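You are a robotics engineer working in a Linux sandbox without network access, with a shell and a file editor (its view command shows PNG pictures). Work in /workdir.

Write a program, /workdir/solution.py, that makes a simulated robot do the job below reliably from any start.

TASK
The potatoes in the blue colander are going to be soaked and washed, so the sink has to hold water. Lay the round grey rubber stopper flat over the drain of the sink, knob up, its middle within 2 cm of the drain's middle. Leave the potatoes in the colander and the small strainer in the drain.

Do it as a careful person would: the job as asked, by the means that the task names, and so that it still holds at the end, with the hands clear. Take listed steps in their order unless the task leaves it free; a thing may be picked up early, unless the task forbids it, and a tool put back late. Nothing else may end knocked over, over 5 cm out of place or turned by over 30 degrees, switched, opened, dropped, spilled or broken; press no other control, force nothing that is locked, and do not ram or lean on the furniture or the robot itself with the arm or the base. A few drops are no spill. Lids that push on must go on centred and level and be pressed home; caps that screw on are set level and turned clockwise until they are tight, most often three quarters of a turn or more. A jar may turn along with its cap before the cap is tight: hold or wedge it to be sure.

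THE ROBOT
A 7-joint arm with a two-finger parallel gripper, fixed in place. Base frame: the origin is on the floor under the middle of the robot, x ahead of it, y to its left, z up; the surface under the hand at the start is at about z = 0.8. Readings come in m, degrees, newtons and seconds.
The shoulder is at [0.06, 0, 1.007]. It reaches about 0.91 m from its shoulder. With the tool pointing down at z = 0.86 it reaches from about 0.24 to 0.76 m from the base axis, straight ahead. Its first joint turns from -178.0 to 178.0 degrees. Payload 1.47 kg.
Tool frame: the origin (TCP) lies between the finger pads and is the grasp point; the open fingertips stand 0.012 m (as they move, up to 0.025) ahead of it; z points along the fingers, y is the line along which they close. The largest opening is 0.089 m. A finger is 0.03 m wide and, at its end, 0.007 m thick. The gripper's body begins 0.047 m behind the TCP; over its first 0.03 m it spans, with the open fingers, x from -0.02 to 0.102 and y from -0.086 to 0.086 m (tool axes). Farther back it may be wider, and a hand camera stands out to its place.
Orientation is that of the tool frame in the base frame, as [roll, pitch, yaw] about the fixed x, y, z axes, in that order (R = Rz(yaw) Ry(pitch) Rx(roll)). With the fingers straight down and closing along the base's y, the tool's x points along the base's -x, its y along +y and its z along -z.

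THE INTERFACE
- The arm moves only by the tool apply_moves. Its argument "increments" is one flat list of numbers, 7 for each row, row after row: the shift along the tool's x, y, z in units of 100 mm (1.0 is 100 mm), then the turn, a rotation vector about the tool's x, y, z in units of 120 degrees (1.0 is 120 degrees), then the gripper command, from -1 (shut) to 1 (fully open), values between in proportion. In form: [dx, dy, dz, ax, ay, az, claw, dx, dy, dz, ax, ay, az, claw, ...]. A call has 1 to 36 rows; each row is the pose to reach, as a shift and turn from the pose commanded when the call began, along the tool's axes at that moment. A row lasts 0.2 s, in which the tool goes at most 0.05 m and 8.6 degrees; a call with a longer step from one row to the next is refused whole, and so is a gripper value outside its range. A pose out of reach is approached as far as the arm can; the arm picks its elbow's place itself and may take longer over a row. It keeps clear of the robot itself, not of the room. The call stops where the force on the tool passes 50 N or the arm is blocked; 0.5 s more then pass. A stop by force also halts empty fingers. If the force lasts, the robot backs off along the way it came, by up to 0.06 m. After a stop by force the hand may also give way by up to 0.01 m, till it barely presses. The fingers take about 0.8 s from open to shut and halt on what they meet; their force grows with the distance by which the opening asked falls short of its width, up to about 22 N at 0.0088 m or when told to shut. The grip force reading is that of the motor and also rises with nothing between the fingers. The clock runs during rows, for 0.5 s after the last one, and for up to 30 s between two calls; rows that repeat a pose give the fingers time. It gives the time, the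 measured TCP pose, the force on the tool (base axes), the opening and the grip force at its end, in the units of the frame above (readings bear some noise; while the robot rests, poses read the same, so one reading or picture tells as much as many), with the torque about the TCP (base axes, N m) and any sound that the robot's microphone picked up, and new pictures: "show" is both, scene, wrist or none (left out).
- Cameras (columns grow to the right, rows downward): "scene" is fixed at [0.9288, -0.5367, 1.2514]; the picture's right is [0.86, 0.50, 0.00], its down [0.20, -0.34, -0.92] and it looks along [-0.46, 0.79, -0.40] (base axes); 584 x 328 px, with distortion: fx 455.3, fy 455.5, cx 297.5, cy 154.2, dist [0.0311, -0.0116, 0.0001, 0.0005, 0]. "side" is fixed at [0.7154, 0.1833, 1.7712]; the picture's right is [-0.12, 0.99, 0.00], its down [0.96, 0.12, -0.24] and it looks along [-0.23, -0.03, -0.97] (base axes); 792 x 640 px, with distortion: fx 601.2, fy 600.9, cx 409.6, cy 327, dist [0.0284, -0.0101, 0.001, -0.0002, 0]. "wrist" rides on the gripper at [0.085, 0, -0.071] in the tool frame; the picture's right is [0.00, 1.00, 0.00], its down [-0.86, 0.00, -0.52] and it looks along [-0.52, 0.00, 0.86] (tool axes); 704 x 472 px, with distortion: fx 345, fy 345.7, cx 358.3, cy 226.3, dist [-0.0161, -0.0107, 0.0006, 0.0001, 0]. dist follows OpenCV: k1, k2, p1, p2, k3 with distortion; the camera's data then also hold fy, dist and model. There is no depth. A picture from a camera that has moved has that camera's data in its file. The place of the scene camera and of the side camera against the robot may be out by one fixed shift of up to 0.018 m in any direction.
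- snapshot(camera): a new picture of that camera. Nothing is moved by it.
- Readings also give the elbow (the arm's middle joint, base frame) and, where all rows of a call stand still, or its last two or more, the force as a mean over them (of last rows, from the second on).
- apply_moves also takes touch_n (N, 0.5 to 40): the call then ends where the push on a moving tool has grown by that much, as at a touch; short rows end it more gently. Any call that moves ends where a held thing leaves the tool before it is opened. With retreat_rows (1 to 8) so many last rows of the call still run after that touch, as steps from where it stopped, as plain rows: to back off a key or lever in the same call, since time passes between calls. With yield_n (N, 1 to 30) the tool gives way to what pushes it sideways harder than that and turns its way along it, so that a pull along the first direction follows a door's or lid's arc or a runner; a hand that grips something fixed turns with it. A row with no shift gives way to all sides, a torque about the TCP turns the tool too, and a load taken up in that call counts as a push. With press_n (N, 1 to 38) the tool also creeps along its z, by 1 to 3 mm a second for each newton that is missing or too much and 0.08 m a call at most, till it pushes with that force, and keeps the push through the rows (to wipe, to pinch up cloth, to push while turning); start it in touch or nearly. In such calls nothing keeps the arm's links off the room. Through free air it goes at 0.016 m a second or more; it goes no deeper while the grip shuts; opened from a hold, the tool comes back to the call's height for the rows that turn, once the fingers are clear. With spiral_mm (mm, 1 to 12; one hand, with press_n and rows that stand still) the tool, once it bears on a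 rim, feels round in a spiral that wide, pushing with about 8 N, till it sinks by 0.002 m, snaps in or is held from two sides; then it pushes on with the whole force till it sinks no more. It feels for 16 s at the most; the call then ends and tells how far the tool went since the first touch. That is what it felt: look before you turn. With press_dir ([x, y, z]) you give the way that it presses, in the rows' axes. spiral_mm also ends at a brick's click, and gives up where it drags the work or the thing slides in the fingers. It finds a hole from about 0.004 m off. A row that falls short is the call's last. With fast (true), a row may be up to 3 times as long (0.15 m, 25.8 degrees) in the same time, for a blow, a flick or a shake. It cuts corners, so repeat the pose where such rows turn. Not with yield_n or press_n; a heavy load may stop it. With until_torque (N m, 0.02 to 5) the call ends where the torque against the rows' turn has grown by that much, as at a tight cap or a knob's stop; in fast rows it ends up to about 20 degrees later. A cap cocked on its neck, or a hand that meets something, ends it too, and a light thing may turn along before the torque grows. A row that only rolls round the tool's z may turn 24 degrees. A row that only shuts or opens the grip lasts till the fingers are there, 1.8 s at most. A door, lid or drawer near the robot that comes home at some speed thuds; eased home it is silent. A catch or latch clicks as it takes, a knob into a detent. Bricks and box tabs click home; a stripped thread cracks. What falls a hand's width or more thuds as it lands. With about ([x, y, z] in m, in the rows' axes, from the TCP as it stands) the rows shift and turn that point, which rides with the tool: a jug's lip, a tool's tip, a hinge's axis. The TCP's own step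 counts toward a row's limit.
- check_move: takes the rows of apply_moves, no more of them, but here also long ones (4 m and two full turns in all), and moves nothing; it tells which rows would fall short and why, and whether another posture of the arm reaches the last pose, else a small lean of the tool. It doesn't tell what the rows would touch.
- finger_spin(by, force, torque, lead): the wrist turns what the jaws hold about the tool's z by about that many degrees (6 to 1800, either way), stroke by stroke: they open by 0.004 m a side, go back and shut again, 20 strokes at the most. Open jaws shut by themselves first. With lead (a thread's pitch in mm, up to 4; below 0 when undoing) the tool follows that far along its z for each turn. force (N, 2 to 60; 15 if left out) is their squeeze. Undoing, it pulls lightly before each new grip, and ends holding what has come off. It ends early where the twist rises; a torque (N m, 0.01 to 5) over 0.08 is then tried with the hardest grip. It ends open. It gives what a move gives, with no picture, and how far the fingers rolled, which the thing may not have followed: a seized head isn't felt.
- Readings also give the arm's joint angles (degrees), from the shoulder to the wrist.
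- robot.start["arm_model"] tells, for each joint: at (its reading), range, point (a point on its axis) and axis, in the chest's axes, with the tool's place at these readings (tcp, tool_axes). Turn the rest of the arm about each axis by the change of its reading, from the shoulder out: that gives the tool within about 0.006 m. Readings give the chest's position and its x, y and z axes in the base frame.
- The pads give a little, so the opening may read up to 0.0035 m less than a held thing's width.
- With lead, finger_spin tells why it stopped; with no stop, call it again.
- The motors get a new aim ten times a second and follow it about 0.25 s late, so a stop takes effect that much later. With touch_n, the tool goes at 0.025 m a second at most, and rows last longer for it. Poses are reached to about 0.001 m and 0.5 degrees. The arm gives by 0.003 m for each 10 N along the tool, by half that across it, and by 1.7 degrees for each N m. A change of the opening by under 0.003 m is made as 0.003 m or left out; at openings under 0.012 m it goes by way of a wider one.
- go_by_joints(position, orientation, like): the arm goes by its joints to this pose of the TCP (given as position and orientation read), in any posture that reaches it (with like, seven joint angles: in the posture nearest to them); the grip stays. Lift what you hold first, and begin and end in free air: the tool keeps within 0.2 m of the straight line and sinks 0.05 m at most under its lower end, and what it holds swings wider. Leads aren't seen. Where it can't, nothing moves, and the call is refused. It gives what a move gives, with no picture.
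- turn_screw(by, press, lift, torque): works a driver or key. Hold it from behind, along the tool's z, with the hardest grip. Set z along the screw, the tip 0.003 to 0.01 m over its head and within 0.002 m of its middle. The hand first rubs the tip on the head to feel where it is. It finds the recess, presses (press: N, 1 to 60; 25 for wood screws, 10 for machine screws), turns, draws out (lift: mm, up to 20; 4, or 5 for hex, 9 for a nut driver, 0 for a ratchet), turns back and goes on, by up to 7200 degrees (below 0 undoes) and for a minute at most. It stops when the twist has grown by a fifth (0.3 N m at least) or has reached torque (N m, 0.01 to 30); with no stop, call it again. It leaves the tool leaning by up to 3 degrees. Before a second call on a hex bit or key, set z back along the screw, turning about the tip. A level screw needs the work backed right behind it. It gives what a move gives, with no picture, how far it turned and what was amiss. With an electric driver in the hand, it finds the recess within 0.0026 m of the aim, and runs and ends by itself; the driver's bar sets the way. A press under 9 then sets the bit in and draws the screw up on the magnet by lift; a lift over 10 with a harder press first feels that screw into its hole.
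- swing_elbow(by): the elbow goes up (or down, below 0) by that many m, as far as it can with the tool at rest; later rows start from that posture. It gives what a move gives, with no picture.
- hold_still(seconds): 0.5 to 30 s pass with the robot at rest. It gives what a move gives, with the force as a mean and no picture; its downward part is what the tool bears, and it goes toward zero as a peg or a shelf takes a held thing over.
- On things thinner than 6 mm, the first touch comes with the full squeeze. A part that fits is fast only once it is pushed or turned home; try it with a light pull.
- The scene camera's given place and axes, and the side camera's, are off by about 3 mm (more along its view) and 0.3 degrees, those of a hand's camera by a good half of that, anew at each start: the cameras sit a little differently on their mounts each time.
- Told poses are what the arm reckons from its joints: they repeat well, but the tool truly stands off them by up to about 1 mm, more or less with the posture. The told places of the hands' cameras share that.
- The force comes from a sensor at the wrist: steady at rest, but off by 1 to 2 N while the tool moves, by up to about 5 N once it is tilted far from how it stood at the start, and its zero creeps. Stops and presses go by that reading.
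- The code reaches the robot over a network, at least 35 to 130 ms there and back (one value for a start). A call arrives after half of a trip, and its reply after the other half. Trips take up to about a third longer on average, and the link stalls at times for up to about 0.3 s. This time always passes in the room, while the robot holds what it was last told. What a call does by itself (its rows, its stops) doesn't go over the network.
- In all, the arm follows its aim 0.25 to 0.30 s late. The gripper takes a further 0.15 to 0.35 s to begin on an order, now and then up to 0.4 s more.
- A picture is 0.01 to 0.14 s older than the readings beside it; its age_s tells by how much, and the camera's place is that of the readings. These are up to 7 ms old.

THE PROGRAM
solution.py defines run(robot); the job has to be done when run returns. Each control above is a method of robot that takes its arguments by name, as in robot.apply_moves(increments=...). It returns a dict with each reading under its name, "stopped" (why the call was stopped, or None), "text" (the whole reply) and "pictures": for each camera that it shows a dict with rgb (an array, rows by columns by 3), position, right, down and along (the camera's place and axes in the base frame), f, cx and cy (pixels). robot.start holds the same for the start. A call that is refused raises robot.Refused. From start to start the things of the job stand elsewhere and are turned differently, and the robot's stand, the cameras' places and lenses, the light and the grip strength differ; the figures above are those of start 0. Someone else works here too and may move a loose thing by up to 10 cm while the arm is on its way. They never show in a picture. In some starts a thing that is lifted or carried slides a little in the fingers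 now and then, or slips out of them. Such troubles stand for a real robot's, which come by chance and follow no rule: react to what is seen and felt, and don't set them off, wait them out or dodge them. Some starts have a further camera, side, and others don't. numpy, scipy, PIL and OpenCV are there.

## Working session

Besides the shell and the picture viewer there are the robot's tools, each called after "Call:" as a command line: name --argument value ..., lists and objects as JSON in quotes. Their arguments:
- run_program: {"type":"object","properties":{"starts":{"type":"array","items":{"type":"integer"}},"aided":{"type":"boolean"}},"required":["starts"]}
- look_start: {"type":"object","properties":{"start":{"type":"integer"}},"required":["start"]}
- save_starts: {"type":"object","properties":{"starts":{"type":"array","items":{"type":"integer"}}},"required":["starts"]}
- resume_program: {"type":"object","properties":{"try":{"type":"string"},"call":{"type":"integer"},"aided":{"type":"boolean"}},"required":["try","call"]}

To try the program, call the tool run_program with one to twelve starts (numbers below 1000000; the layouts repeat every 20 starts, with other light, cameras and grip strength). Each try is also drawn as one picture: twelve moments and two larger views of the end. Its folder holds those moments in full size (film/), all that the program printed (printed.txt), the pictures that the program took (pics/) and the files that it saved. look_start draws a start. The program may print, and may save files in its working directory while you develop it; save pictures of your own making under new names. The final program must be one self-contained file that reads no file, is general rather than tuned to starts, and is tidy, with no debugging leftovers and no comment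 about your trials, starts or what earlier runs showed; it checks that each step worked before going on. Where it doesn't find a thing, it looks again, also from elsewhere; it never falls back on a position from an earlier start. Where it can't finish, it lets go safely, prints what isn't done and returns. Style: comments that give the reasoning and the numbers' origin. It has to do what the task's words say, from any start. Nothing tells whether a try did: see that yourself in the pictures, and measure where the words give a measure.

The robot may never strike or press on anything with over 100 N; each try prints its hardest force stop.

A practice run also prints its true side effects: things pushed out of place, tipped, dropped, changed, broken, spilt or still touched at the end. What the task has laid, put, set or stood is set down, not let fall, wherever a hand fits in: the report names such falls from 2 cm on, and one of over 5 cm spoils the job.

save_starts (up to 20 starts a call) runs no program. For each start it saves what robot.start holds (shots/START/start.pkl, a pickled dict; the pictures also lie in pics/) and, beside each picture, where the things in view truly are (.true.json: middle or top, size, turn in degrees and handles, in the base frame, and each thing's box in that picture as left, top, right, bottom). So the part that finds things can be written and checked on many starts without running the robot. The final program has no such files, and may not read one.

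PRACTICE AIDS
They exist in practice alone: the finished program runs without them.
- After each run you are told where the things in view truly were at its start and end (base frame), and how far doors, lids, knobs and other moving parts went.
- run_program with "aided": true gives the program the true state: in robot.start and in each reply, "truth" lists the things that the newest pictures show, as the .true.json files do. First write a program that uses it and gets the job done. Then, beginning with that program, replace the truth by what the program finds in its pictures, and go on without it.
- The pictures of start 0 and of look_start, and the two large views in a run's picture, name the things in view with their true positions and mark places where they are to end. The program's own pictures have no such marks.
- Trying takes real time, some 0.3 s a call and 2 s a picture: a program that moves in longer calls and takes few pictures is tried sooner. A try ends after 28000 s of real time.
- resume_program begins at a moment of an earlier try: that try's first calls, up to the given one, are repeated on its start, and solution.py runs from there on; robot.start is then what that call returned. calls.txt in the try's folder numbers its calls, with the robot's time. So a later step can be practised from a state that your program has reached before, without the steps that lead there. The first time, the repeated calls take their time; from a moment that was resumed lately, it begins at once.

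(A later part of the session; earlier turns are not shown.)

Call:
run_program --starts '[61001,402,73523,118244,9065,250086,5507,864209,31830,47051,702112,15593]'

```text
start 61001: the program ran to its end; ended at 58 s after 30 calls; force stops 0; side effects: none; picture: runs/015_start61001/film.png
truly, at the start (base frame, m): sink stopper middle [0.444, 0.214, 0.813], turned 87.0 degrees; sink top [0.811, 0.164, 0.65], turned -90.0 degrees
truly, at the end (base frame, m): sink stopper middle [0.807, 0.18, 0.663], turned -177.0 degrees; sink top [0.811, 0.164, 0.65], turned -90.0 degrees; tap lever middle [0.915, 0.327, 0.852], turned to 0.0 degrees (shut 0.0, open 28.0); mixer ring middle [0.924, 0.341, 0.843], turned to 12.0 degrees (shut 60.0, open -30.0); strainer bail middle [0.825, 0.177, 0.638], turned to -0.0 degrees (shut 0.0, open 180.0); chilli stalk middle [0.789, 0.271, 0.651], turned -128.0 degrees; carrot scrap middle [0.804, 0.176, 0.622], turned -163.0 degrees; potato peel middle [0.799, 0.195, 0.622], turned -163.0 degrees; onion scrap middle [0.807, 0.159, 0.622], turned -167.0 degrees; potato peel middle [0.79, 0.165, 0.619], turned 125.0 degrees; leek scrap middle [0.803, 0.178, 0.619], turned 128.0 degrees; onion scrap middle [0.789, 0.185, 0.616], turned 59.0 degrees; potato peel middle [0.788, 0.303, 0.651], turned -40.0 degrees; onion scrap middle [0.819, 0.188, 0.619], turned 122.0 degrees; garlic scrap middle [0.804, 0.176, 0.616], turned 62.0 degrees; potato peel middle [0.819, 0.167, 0.616], turned 57.0 degrees
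truly, parts that move: tap spout turns from -35 (shut) to 35 (open) degrees: 0 at the start, 0 to 0 on the way, 0 at the end; tap lever turns from 0 (shut) to 28 (open) degrees: 0 at the start, 0 to 0 on the way, 0 at the end; mixer ring turns from 60 (shut) to -30 (open) degrees: 12 at the start, 12 to 12 on the way, 12 at the end; strainer bail turns from 0 (shut) to 180 (open) degrees: -0 at the start, -0 to -0 on the way, -0 at the end
The stopper lies on the drain, 2 mm off its middle.

start 402: the program ran to its end; ended at 55 s after 28 calls; force stops 0; side effects: none; picture: runs/015_start402/film.png
truly, at the start (base frame, m): sink stopper middle [0.303, 0.112, 0.813], turned 86.0 degrees; sink top [0.811, 0.164, 0.65], turned -90.0 degrees; bottle cap middle [0.671, 0.599, 0.954], turned -20.0 degrees; bottle cap middle [0.616, 0.641, 0.917], turned -30.0 degrees
truly, at the end (base frame, m): sink stopper middle [0.802, 0.178, 0.663], turned -174.0 degrees; sink top [0.811, 0.164, 0.65], turned -90.0 degrees; tap lever middle [0.915, 0.327, 0.852], turned to 0.0 degrees (shut 0.0, open 28.0); mixer ring middle [0.924, 0.341, 0.843], turned to 12.0 degrees (shut 60.0, open -30.0); strainer bail middle [0.825, 0.177, 0.638], turned to -0.0 degrees (shut 0.0, open 180.0); chilli stalk middle [0.789, 0.271, 0.651], turned -128.0 degrees; carrot scrap middle [0.804, 0.176, 0.622], turned -163.0 degrees; potato peel middle [0.799, 0.195, 0.622], turned -163.0 degrees; onion scrap middle [0.807, 0.159, 0.622], turned -167.0 degrees; potato peel middle [0.79, 0.165, 0.619], turned 125.0 degrees; leek scrap middle [0.803, 0.178, 0.619], turned 128.0 degrees; onion scrap middle [0.789, 0.185, 0.616], turned 59.0 degrees; garlic scrap middle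 [0.804, 0.176, 0.616], turned 62.0 degrees; potato peel middle [0.788, 0.303, 0.651], turned -40.0 degrees; onion scrap middle [0.819, 0.188, 0.619], turned 122.0 degrees; potato peel middle [0.819, 0.167, 0.616], turned 57.0 degrees
truly, parts that move: tap spout turns from -35 (shut) to 35 (open) degrees: 0 at the start, 0 to 0 on the way, 0 at the end; tap lever turns from 0 (shut) to 28 (open) degrees: 0 at the start, 0 to 0 on the way, 0 at the end; mixer ring turns from 60 (shut) to -30 (open) degrees: 12 at the start, 12 to 12 on the way, 12 at the end; strainer bail turns from 0 (shut) to 180 (open) degrees: -0 at the start, -0 to -0 on the way, -0 at the end; right sink cupboard door turns from 0 (shut) to 108 (open) degrees: 0 at the start, 0 to 0 on the way, 0 at the end
The stopper lies on the drain, 2 mm off its middle.

start 73523: the program ran to its end; ended at 58 s after 30 calls; force stops 0; side effects: none; picture: runs/015_start73523/film.png
truly, at the start (base frame, m): sink stopper middle [0.342, 0.1, 0.813], turned -90.0 degrees; sink top [0.811, 0.164, 0.65], turned -90.0 degrees
truly, at the end (base frame, m): sink stopper middle [0.806, 0.178, 0.663], turned 15.0 degrees; sink top [0.811, 0.164, 0.65], turned -90.0 degrees; tap lever middle [0.915, 0.327, 0.852], turned to 0.0 degrees (shut 0.0, open 28.0); mixer ring middle [0.924, 0.341, 0.843], turned to 12.0 degrees (shut 60.0, open -30.0); strainer bail middle [0.825, 0.177, 0.638], turned to -0.0 degrees (shut 0.0, open 180.0); chilli stalk middle [0.789, 0.271, 0.651], turned -128.0 degrees; carrot scrap middle [0.804, 0.176, 0.622], turned -163.0 degrees; potato peel middle [0.799, 0.195, 0.622], turned -163.0 degrees; onion scrap middle [0.807, 0.159, 0.622],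 turned -167.0 degrees; potato peel middle [0.79, 0.165, 0.619], turned 125.0 degrees; leek scrap middle [0.803, 0.178, 0.619], turned 128.0 degrees; onion scrap middle [0.789, 0.185, 0.616], turned 59.0 degrees; garlic scrap middle [0.804, 0.176, 0.616], turned 62.0 degrees; onion scrap middle [0.819, 0.188, 0.619], turned 122.0 degrees; potato peel middle [0.788, 0.303, 0.651], turned -40.0 degrees; potato peel middle [0.819, 0.167, 0.616], turned 57.0 degrees
truly, parts that move: tap spout turns from -35 (shut) to 35 (open) degrees: 0 at the start, 0 to 0 on the way, 0 at the end; tap lever turns from 0 (shut) to 28 (open) degrees: 0 at the start, 0 to 0 on the way, 0 at the end; mixer ring turns from 60 (shut) to -30 (open) degrees: 12 at the start, 12 to 12 on the way, 12 at the end; strainer bail turns from 0 (shut) to 180 (open) degrees: -0 at the start, -0 to -0 on the way, -0 at the end
The stopper lies on the drain, 1 mm off its middle.

start 118244: the program ran to its end; ended at 82 s after 44 calls; force stops 0; side effects: none; picture: runs/015_start118244/film.png
truly, at the start (base frame, m): sink stopper middle [0.339, 0.048, 0.813], turned 3.0 degrees; sink top [0.811, 0.114, 0.65], turned -90.0 degrees; potato middle [0.611, -0.237, 0.831], turned -90.0 degrees; potato middle [0.584, -0.32, 0.827], turned -90.0 degrees; blue colander middle [0.651, -0.296, 0.86], turned -90.0 degrees
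truly, at the end (base frame, m): sink stopper middle [0.804, 0.127, 0.663], turned 112.0 degrees; sink top [0.811, 0.114, 0.65], turned -90.0 degrees; tap lever middle [0.915, 0.277, 0.852], turned to 0.0 degrees (shut 0.0, open 28.0); mixer ring middle [0.924, 0.291, 0.843], turned to 12.0 degrees (shut 60.0, open -30.0); strainer bail middle [0.825, 0.127, 0.638], turned to -0.0 degrees (shut 0.0, open 180.0); chilli stalk middle [0.789, 0.221, 0.651], turned -128.0 degrees; carrot scrap middle [0.804, 0.126, 0.622], turned -163.0 degrees; potato peel middle [0.799, 0.145, 0.622], turned -163.0 degrees; onion scrap middle [0.807, 0.109, 0.622], turned -167.0 degrees; potato peel middle [0.79, 0.115, 0.619], turned 125.0 degrees; leek scrap middle [0.803, 0.128, 0.619], turned 128.0 degrees; onion scrap middle [0.789, 0.135, 0.616], turned 59.0 degrees; garlic scrap middle [0.804, 0.126, 0.616], turned 62.0 degrees; onion scrap middle [0.819, 0.138, 0.619], turned 122.0 degrees; potato peel middle [0.788, 0.253, 0.651], turned -40.0 degrees; potato peel middle [0.819, 0.117, 0.616], turned 57.0 degrees
truly, parts that move: tap spout turns from -35 (shut) to 35 (open) degrees: 0 at the start, 0 to 0 on the way, 0 at the end; tap lever turns from 0 (shut) to 28 (open) degrees: 0 at the start, 0 to 0 on the way, 0 at the end; mixer ring turns from 60 (shut) to -30 (open) degrees: 12 at the start, 12 to 12 on the way, 12 at the end; strainer bail turns from 0 (shut) to 180 (open) degrees: -0 at the start, -0 to -0 on the way, -0 at the end; right sink cupboard door turns from 0 (shut) to 108 (open) degrees: 0 at the start, 0 to 0 on the way, 0 at the end
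Setback: a move was stopped: stopped in row 4: the held thing left the tool; the commanded pose is now the measured one
The stopper lies on the drain, 1 mm off its middle.

start 9065: the program ran to its end; ended at 57 s after 28 calls; force stops 0; side effects: none; picture: runs/015_start9065/film.png
truly, at the start (base frame, m): sink stopper middle [0.395, 0.274, 0.813], turned -92.0 degrees; sink top [0.811, 0.114, 0.65], turned -90.0 degrees; potato middle [0.611, -0.237, 0.831], turned -90.0 degrees; potato middle [0.702, -0.236, 0.826], turned -89.0 degrees; blue colander middle [0.651, -0.296, 0.86], turned -90.0 degrees; potato middle [0.584, -0.32, 0.827], turned -90.0 degrees; potato middle [0.722, -0.323, 0.832], turned -90.0 degrees
truly, at the end (base frame, m): sink stopper middle [0.807, 0.125, 0.663], turned -12.0 degrees; sink top [0.811, 0.114, 0.65], turned -90.0 degrees; tap lever middle [0.915, 0.277, 0.852], turned to 0.0 degrees (shut 0.0, open 28.0); mixer ring middle [0.924, 0.291, 0.843], turned to 12.0 degrees (shut 60.0, open -30.0); strainer bail middle [0.825, 0.127, 0.638], turned to -0.0 degrees (shut 0.0, open 180.0); chilli stalk middle [0.789, 0.221, 0.651], turned -128.0 degrees; onion scrap middle [0.807, 0.109, 0.622], turned -167.0 degrees; potato peel middle [0.788, 0.253, 0.651], turned -40.0 degrees; potato peel middle [0.819, 0.117, 0.616], turned 57.0 degrees; drain strainer middle [0.804, 0.127, 0.619], turned -90.0 degrees; herb scrap middle [0.747, 0.289, 0.651], turned -80.0 degrees; scouring sponge middle [1.04, 0.045, 0.815]; tap spout middle [0.926, 0.292, 1.039], turned to 0.0 degrees (shut -35.0, open 35.0); dish soap jug middle [1.072, 0.202, 0.928], turned -87.0 degrees; wrapped straw middle [0.915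, 0.43, 0.811], turned -91.0 degrees; glass oil jug middle [1.051, -0.091, 0.884], turned -78.0 degrees
truly, parts that move: tap spout turns from -35 (shut) to 35 (open) degrees: 0 at the start, 0 to 0 on the way, 0 at the end; tap lever turns from 0 (shut) to 28 (open) degrees: 0 at the start, 0 to 0 on the way, 0 at the end; mixer ring turns from 60 (shut) to -30 (open) degrees: 12 at the start, 12 to 12 on the way, 12 at the end; strainer bail turns from 0 (shut) to 180 (open) degrees: -0 at the start, -0 to -0 on the way, -0 at the end; left sink cupboard door turns from 0 (shut) to 108 (open) degrees: 0 at the start, 0 to 0 on the way, 0 at the end
The stopper lies on the drain, 1 mm off its middle.

start 250086: the program ran to its end; ended at 59 s after 30 calls; force stops 0; side effects: none; picture: runs/015_start250086/film.png
truly, at the start (base frame, m): sink stopper middle [0.377, 0.144, 0.813], turned 91.0 degrees; sink top [0.811, 0.164, 0.65], turned -90.0 degrees; potato middle [0.611, -0.187, 0.831], turned -90.0 degrees
truly, at the end (base frame, m): sink stopper middle [0.805, 0.178, 0.663], turned -169.0 degrees; sink top [0.811, 0.164, 0.65], turned -90.0 degrees; tap lever middle [0.915, 0.327, 0.852], turned to 0.0 degrees (shut 0.0, open 28.0); strainer bail middle [0.825, 0.177, 0.638], turned to -0.0 degrees (shut 0.0, open 180.0); chilli stalk middle [0.789, 0.271, 0.651], turned -128.0 degrees; potato peel middle [0.788, 0.303, 0.651], turned -40.0 degrees; drain strainer middle [0.804, 0.177, 0.619], turned -90.0 degrees; herb scrap middle [0.747, 0.339, 0.651], turned -80.0 degrees; scouring sponge middle [1.04, 0.095, 0.815]; tap spout middle [0.926, 0.342, 1.039], turned to 0.0 degrees (shut -35.0, open 35.0); dish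 soap jug middle [1.073, 0.252, 0.928], turned -87.0 degrees; wrapped straw middle [0.915, 0.48, 0.811], turned -91.0 degrees; glass oil jug middle [1.051, -0.041, 0.884], turned -78.0 degrees; potato middle [0.702, -0.186, 0.826], turned -89.0 degrees; jug top middle [1.029, -0.046, 0.942], turned -78.0 degrees; wrapped straw middle [0.922, 0.496, 0.811], turned -89.0 degrees
truly, parts that move: tap spout turns from -35 (shut) to 35 (open) degrees: 0 at the start, 0 to 0 on the way, 0 at the end; tap lever turns from 0 (shut) to 28 (open) degrees: 0 at the start, 0 to 0 on the way, 0 at the end; mixer ring turns from 60 (shut) to -30 (open) degrees: 12 at the start, 12 to 12 on the way, 12 at the end; strainer bail turns from 0 (shut) to 180 (open) degrees: -0 at the start, -0 to -0 on the way, -0 at the end; lemon soap pump slides from 0 (shut) to 17 (open) mm: -0 at the start, -0 to -0 on the way, -0 at the end
The stopper lies on the drain, 1 mm off its middle.

start 5507: the program ran to its end; ended at 59 s after 30 calls; force stops 0; side effects: none; picture: runs/015_start5507/film.png
truly, at the start (base frame, m): sink stopper middle [0.34, 0.086, 0.813], turned 90.0 degrees; sink top [0.811, 0.164, 0.65], turned -90.0 degrees
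truly, at the end (base frame, m): sink stopper middle [0.806, 0.179, 0.663], turned -165.0 degrees; sink top [0.811, 0.164, 0.65], turned -90.0 degrees; tap lever middle [0.915, 0.327, 0.852], turned to 0.0 degrees (shut 0.0, open 28.0); mixer ring middle [0.924, 0.341, 0.843], turned to 12.0 degrees (shut 60.0, open -30.0); strainer bail middle [0.825, 0.177, 0.638], turned to -0.0 degrees (shut 0.0, open 180.0); chilli stalk middle [0.789, 0.271, 0.651], turned -128.0 degrees; carrot scrap middle [0.804, 0.176, 0.622], turned -163.0 degrees; potato peel middle [0.799, 0.195, 0.622], turned -163.0 degrees; onion scrap middle [0.807, 0.159, 0.622], turned -167.0 degrees; potato peel middle [0.79, 0.165, 0.619], turned 125.0 degrees; leek scrap middle [0.803, 0.178, 0.619], turned 128.0 degrees; onion scrap middle [0.789, 0.185, 0.616], turned 59.0 degrees; potato peel middle [0.788, 0.303, 0.651], turned -40.0 degrees; garlic scrap middle [0.804, 0.176, 0.616], turned 62.0 degrees; onion scrap middle [0.819, 0.188, 0.619], turned 122.0 degrees; potato peel middle [0.819, 0.167, 0.616], turned 57.0 degrees
truly, parts that move: tap spout turns from -35 (shut) to 35 (open) degrees: 0 at the start, 0 to 0 on the way, 0 at the end; tap lever turns from 0 (shut) to 28 (open) degrees: 0 at the start, 0 to 0 on the way, 0 at the end; mixer ring turns from 60 (shut) to -30 (open) degrees: 12 at the start, 12 to 12 on the way, 12 at the end; strainer bail turns from 0 (shut) to 180 (open) degrees: -0 at the start, -0 to -0 on the way, -0 at the end; left sink cupboard door turns from 0 (shut) to 108 (open) degrees: 0 at the start, 0 to 0 on the way, 0 at the end
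The stopper lies on the drain, 3 mm off its middle.

start 864209: the program ran to its end; ended at 53 s after 28 calls; force stops 0; side effects: none; picture: runs/015_start864209/film.png
truly, at the start (base frame, m): sink stopper middle [0.372, 0.29, 0.813], turned 91.0 degrees; sink top [0.811, 0.164, 0.65], turned -90.0 degrees; potato middle [0.611, -0.187, 0.831], turned -90.0 degrees; potato middle [0.584, -0.27, 0.827], turned -90.0 degrees; blue colander middle [0.651, -0.246, 0.86], turned -90.0 degrees; potato middle [0.702, -0.186, 0.826], turned -89.0 degrees; potato middle [0.654, -0.322, 0.83], turned -90.0 degrees
truly, at the end (base frame, m): sink stopper middle [0.805, 0.181, 0.663], turned 172.0 degrees; sink top [0.811, 0.164, 0.65], turned -90.0 degrees; tap lever middle [0.915, 0.327, 0.852], turned to 0.0 degrees (shut 0.0, open 28.0); mixer ring middle [0.924, 0.341, 0.843], turned to 12.0 degrees (shut 60.0, open -30.0); strainer bail middle [0.825, 0.177, 0.638], turned to -0.0 degrees (shut 0.0, open 180.0); chilli stalk middle [0.789, 0.271, 0.651], turned -128.0 degrees; carrot scrap middle [0.804, 0.176, 0.622], turned -163.0 degrees; potato peel middle [0.799, 0.195, 0.622], turned -163.0 degrees; onion scrap middle [0.807, 0.159, 0.622], turned -167.0 degrees; potato peel middle [0.79, 0.165, 0.619], turned 125.0 degrees; leek scrap middle [0.803, 0.178, 0.619], turned 128.0 degrees; onion scrap middle [0.789, 0.185, 0.616], turned 59.0 degrees; potato peel middle [0.788, 0.303, 0.651], turned -40.0 degrees; onion scrap middle [0.819, 0.188, 0.619], turned 122.0 degrees; garlic scrap middle [0.804, 0.176, 0.616], turned 62.0 degrees; potato peel middle [0.819, 0.167, 0.616], turned 57.0 degrees
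truly, parts that move: tap spout turns from -35 (shut) to 35 (open) degrees: 0 at the start, 0 to 0 on the way, 0 at the end; tap lever turns from 0 (shut) to 28 (open) degrees: 0 at the start, 0 to 0 on the way, 0 at the end; mixer ring turns from 60 (shut) to -30 (open) degrees: 12 at the start, 12 to 12 on the way, 12 at the end; strainer bail turns from 0 (shut) to 180 (open) degrees: -0 at the start, -0 to -0 on the way, -0 at the end; left sink cupboard door turns from 0 (shut) to 108 (open) degrees: 0 at the start, 0 to 0 on the way, 0 at the end
The stopper lies on the drain, 5 mm off its middle.

start 31830: the program ran to its end; ended at 108 s after 61 calls; force stops 0; side effects: none; picture: runs/015_start31830/film.png
truly, at the start (base frame, m): sink stopper middle [0.425, 0.191, 0.813], turned -88.0 degrees; sink top [0.811, 0.114, 0.65], turned -90.0 degrees
truly, at the end (base frame, m): sink stopper middle [0.803, 0.128, 0.663], turned 11.0 degrees; sink top [0.811, 0.114, 0.65], turned -90.0 degrees; tap lever middle [0.915, 0.277, 0.852], turned to 0.0 degrees (shut 0.0, open 28.0); mixer ring middle [0.924, 0.291, 0.843], turned to 12.0 degrees (shut 60.0, open -30.0); strainer bail middle [0.825, 0.127, 0.638], turned to -0.0 degrees (shut 0.0, open 180.0); chilli stalk middle [0.789, 0.221, 0.651], turned -128.0 degrees; carrot scrap middle [0.804, 0.126, 0.622], turned -163.0 degrees; potato peel middle [0.799, 0.145, 0.622], turned -163.0 degrees; onion scrap middle [0.807, 0.109, 0.622], turned -167.0 degrees; potato peel middle [0.79, 0.115, 0.619], turned 125.0 degrees; leek scrap middle [0.803, 0.128, 0.619], turned 128.0 degrees; onion scrap middle [0.789, 0.135, 0.616], turned 59.0 degrees; potato peel middle [0.788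, 0.253, 0.651], turned -40.0 degrees; garlic scrap middle [0.804, 0.126, 0.616], turned 62.0 degrees; onion scrap middle [0.819, 0.138, 0.619], turned 122.0 degrees; potato peel middle [0.819, 0.117, 0.616], turned 57.0 degrees
truly, parts that move: tap spout turns from -35 (shut) to 35 (open) degrees: 0 at the start, 0 to 0 on the way, 0 at the end; tap lever turns from 0 (shut) to 28 (open) degrees: 0 at the start, 0 to 0 on the way, 0 at the end; mixer ring turns from 60 (shut) to -30 (open) degrees: 12 at the start, 12 to 12 on the way, 12 at the end; strainer bail turns from 0 (shut) to 180 (open) degrees: -0 at the start, -0 to -0 on the way, -0 at the end
Setback: a move was stopped: stopped in row 1: the held thing left the tool; the commanded pose is now the measured one
Setback: a move was stopped: stopped in row 5: the held thing left the tool; the commanded pose is now the measured one
The stopper lies on the drain, 0 mm off its middle.

start 47051: the program ran to its end; ended at 55 s after 28 calls; force stops 0; side effects: none; picture: runs/015_start47051/film.png
truly, at the start (base frame, m): sink stopper middle [0.331, 0.274, 0.813], turned 88.0 degrees; sink top [0.811, 0.164, 0.65], turned -90.0 degrees; potato middle [0.611, -0.187, 0.831], turned -90.0 degrees; blue colander middle [0.651, -0.246, 0.86], turned -90.0 degrees; potato middle [0.702, -0.186, 0.826], turned -89.0 degrees; potato middle [0.584, -0.27, 0.827], turned -90.0 degrees
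truly, at the end (base frame, m): sink stopper middle [0.805, 0.177, 0.663], turned 166.0 degrees; sink top [0.811, 0.164, 0.65], turned -90.0 degrees; tap lever middle [0.915, 0.327, 0.852], turned to 0.0 degrees (shut 0.0, open 28.0); mixer ring middle [0.924, 0.341, 0.843], turned to 12.0 degrees (shut 60.0, open -30.0); strainer bail middle [0.825, 0.177, 0.638], turned to -0.0 degrees (shut 0.0, open 180.0); chilli stalk middle [0.789, 0.271, 0.651], turned -128.0 degrees; carrot scrap middle [0.804, 0.176, 0.622], turned -163.0 degrees; potato peel middle [0.799, 0.195, 0.622], turned -163.0 degrees; onion scrap middle [0.807, 0.159, 0.622], turned -167.0 degrees; potato peel middle [0.79, 0.165, 0.619], turned 125.0 degrees; leek scrap middle [0.803, 0.178, 0.619], turned 128.0 degrees; onion scrap middle [0.789, 0.185, 0.616], turned 59.0 degrees; garlic scrap middle [0.804, 0.176, 0.616], turned 62.0 degrees; onion scrap middle [0.819, 0.188, 0.619], turned 122.0 degrees; potato peel middle [0.788, 0.303, 0.651], turned -40.0 degrees; potato peel middle [0.819, 0.167, 0.616], turned 57.0 degrees
truly, parts that move: tap spout turns from -35 (shut) to 35 (open) degrees: 0 at the start, 0 to 0 on the way, 0 at the end; tap lever turns from 0 (shut) to 28 (open) degrees: 0 at the start, 0 to 0 on the way, 0 at the end; mixer ring turns from 60 (shut) to -30 (open) degrees: 12 at the start, 12 to 12 on the way, 12 at the end; strainer bail turns from 0 (shut) to 180 (open) degrees: -0 at the start, -0 to -0 on the way, -0 at the end
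The stopper lies on the drain, 1 mm off its middle.

start 702112: the program ran to its end; ended at 62 s after 33 calls; force stops 0; side effects: none; picture: runs/015_start702112/film.png
truly, at the start (base frame, m): sink stopper middle [0.338, 0.152, 0.813], turned -93.0 degrees; sink top [0.811, 0.214, 0.65], turned -90.0 degrees; potato middle [0.611, -0.137, 0.831], turned -90.0 degrees; blue colander middle [0.651, -0.196, 0.86], turned -90.0 degrees; potato middle [0.584, -0.22, 0.827], turned -90.0 degrees; potato middle [0.702, -0.136, 0.826], turned -89.0 degrees
truly, at the end (base frame, m): sink stopper middle [0.803, 0.225, 0.663], turned 6.0 degrees; sink top [0.811, 0.214, 0.65], turned -90.0 degrees; tap lever middle [0.915, 0.377, 0.852], turned to 0.0 degrees (shut 0.0, open 28.0); strainer bail middle [0.825, 0.227, 0.638], turned to -0.0 degrees (shut 0.0, open 180.0); chilli stalk middle [0.789, 0.321, 0.651], turned -128.0 degrees; carrot scrap middle [0.804, 0.226, 0.622], turned -163.0 degrees; potato peel middle [0.799, 0.245, 0.622], turned -163.0 degrees; onion scrap middle [0.807, 0.209, 0.622], turned -167.0 degrees; potato peel middle [0.79, 0.215, 0.619], turned 125.0 degrees; leek scrap middle [0.803, 0.228, 0.619], turned 128.0 degrees; onion scrap middle [0.789, 0.235, 0.616], turned 59.0 degrees; garlic scrap middle [0.804, 0.226, 0.616], turned 62.0 degrees; onion scrap middle [0.819, 0.238, 0.619], turned 122.0 degrees; potato peel middle [0.788, 0.353, 0.651], turned -40.0 degrees; potato peel middle [0.819, 0.217, 0.616], turned 57.0 degrees; leek scrap middle [0.806, 0.227, 0.613], turned -9.0 degrees
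truly, parts that move: tap spout turns from -35 (shut) to 35 (open) degrees: 0 at the start, 0 to 0 on the way, 0 at the end; tap lever turns from 0 (shut) to 28 (open) degrees: 0 at the start, 0 to 0 on the way, 0 at the end; strainer bail turns from 0 (shut) to 180 (open) degrees: -0 at the start, -0 to -0 on the way, -0 at the end; left oil jug flap turns from 0 (shut) to 70 (open) degrees: -0 at the start, -0 to -0 on the way, -0 at the end; right sink cupboard door turns from 0 (shut) to 108 (open) degrees: 0 at the start, 0 to 0 on the way, 0 at the end
The stopper lies on the drain, 1 mm off its middle.

start 15593: the program ran to its end; ended at 146 s after 78 calls; force stops 0; side effects: none; picture: runs/015_start15593/film.png
truly, at the start (base frame, m): sink stopper middle [0.265, 0.197, 0.813], turned 88.0 degrees; sink top [0.811, 0.164, 0.65], turned -90.0 degrees; potato middle [0.611, -0.187, 0.831], turned -90.0 degrees; blue colander middle [0.651, -0.246, 0.86], turned -90.0 degrees; potato middle [0.584, -0.27, 0.827], turned -90.0 degrees; potato middle [0.702, -0.186, 0.826], turned -89.0 degrees
truly, at the end (base frame, m): sink stopper middle [0.803, 0.177, 0.663], turned -119.0 degrees; sink top [0.811, 0.164, 0.65], turned -90.0 degrees; tap lever middle [0.915, 0.327, 0.852], turned to 0.0 degrees (shut 0.0, open 28.0); mixer ring middle [0.924, 0.341, 0.843], turned to 12.0 degrees (shut 60.0, open -30.0); strainer bail middle [0.825, 0.177, 0.638], turned to -0.0 degrees (shut 0.0, open 180.0); chilli stalk middle [0.789, 0.271, 0.651], turned -128.0 degrees; carrot scrap middle [0.804, 0.176, 0.622], turned -163.0 degrees; potato peel middle [0.799, 0.195, 0.622], turned -163.0 degrees; onion scrap middle [0.807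, 0.159, 0.622], turned -167.0 degrees; potato peel middle [0.79, 0.165, 0.619], turned 125.0 degrees; leek scrap middle [0.803, 0.178, 0.619], turned 128.0 degrees; onion scrap middle [0.789, 0.185, 0.616], turned 59.0 degrees; garlic scrap middle [0.804, 0.176, 0.616], turned 62.0 degrees; onion scrap middle [0.819, 0.188, 0.619], turned 122.0 degrees; potato peel middle [0.788, 0.303, 0.651], turned -40.0 degrees; potato peel middle [0.819, 0.167, 0.616], turned 57.0 degrees
truly, parts that move: tap spout turns from -35 (shut) to 35 (open) degrees: 0 at the start, 0 to 0 on the way, 0 at the end; tap lever turns from 0 (shut) to 28 (open) degrees: 0 at the start, 0 to 0 on the way, 0 at the end; mixer ring turns from 60 (shut) to -30 (open) degrees: 12 at the start, 12 to 12 on the way, 12 at the end; strainer bail turns from 0 (shut) to 180 (open) degrees: -0 at the start, -0 to -0 on the way, -0 at the end
Setback: a move was stopped: stopped in row 9: the held thing left the tool; the commanded pose is now the measured one
Setback: a move was stopped: stopped in row 13: the held thing left the tool; the commanded pose is now the measured one
Setback: a move was stopped: stopped in row 10: the held thing left the tool; the commanded pose is now the measured one
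The stopper lies on the drain, 1 mm off its middle.
```

View /workdir/runs/015_start15593/film.png

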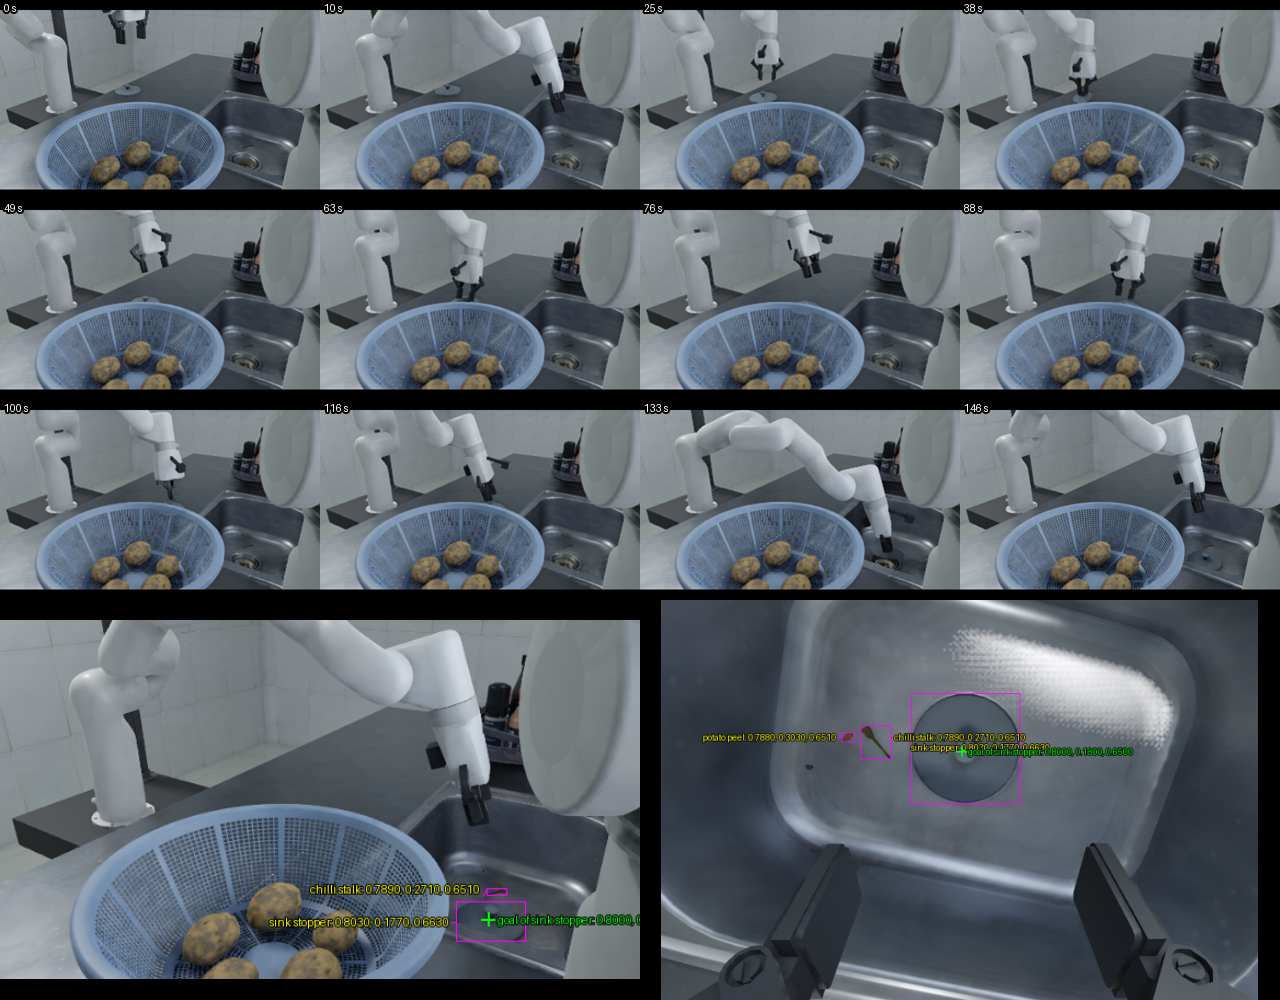

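```bash
cd /workdir; cmp solution.py runs/015_start15593/solution.py && echo "tested file is the final file"; for s in 118244 31830 15593; do echo "== $s"; ls runs/015_start$s; grep -n -i -B1 -A2 "left the tool" runs/015_start$s/calls.txt | cut -c1-260; done; head -5 runs/015_start15593/calls.txt | cut -c1-260
```

```text
tested file is the final file
== 118244
calls.txt
film
film.png
pics
printed.txt
solution.py
== 31830
calls.txt
film
film.png
pics
printed.txt
solution.py
== 15593
calls.txt
film
film.png
pics
printed.txt
solution.py
1 1.3 s apply_moves
2 5.2 s go_by_joints
3 7.5 s apply_moves
4 7.6 s snapshot
5 10.1 s apply_moves
```

View /workdir/runs/015_start31830/film.png

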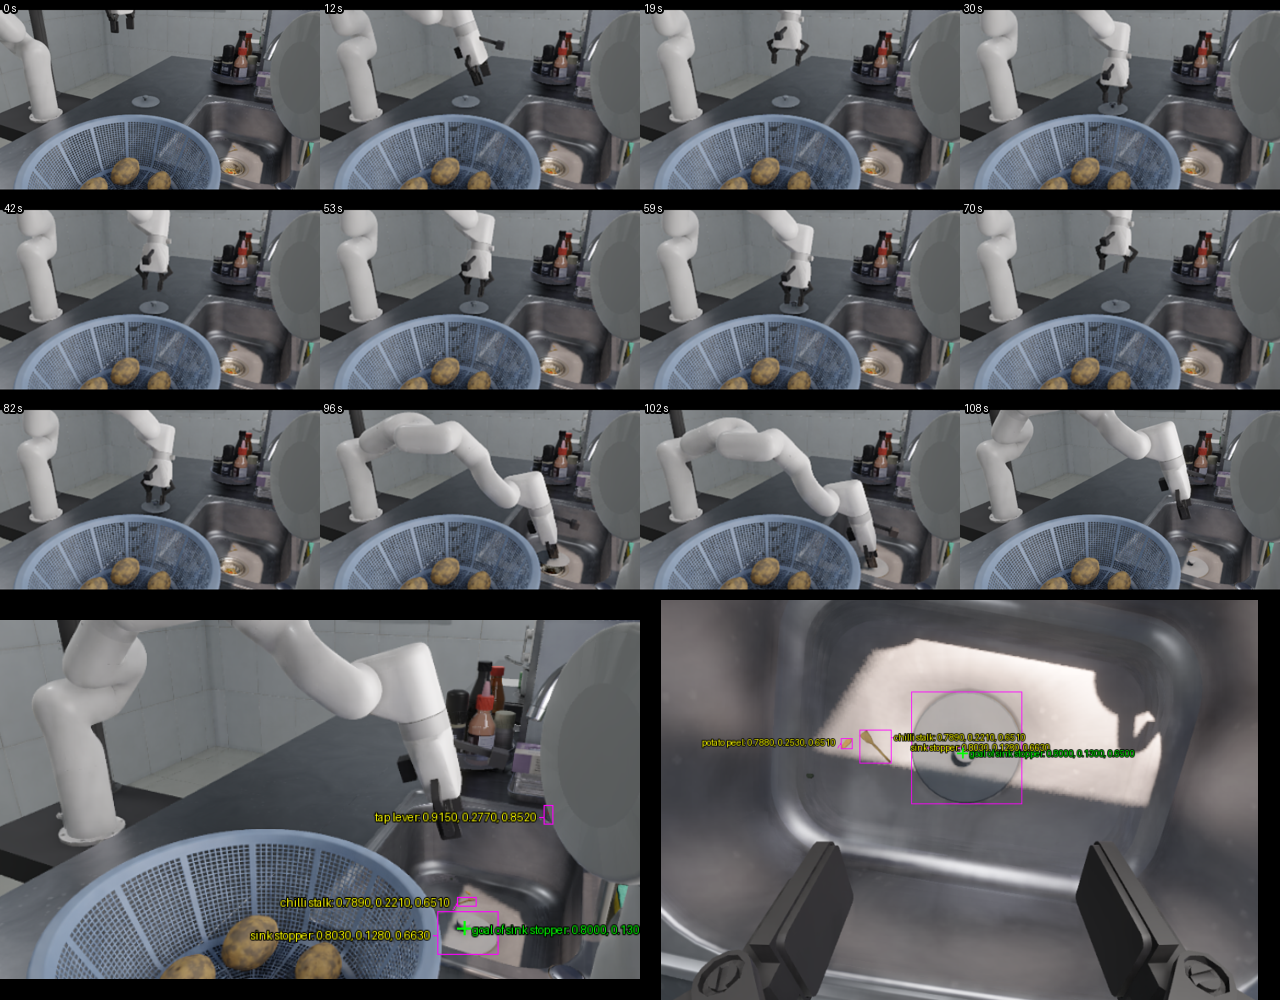

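View /workdir/runs/015_start118244/film.png

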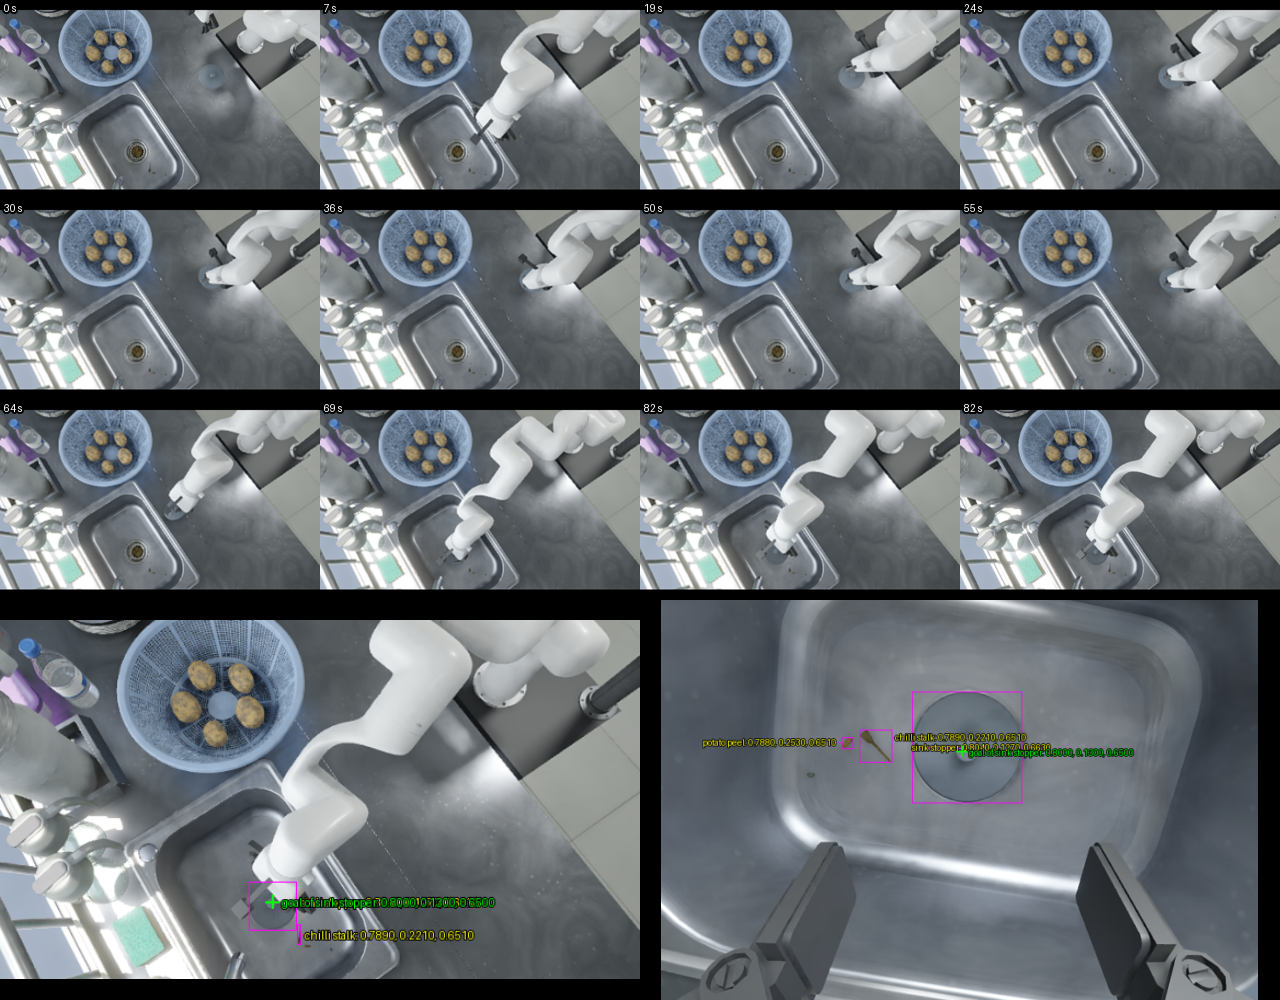

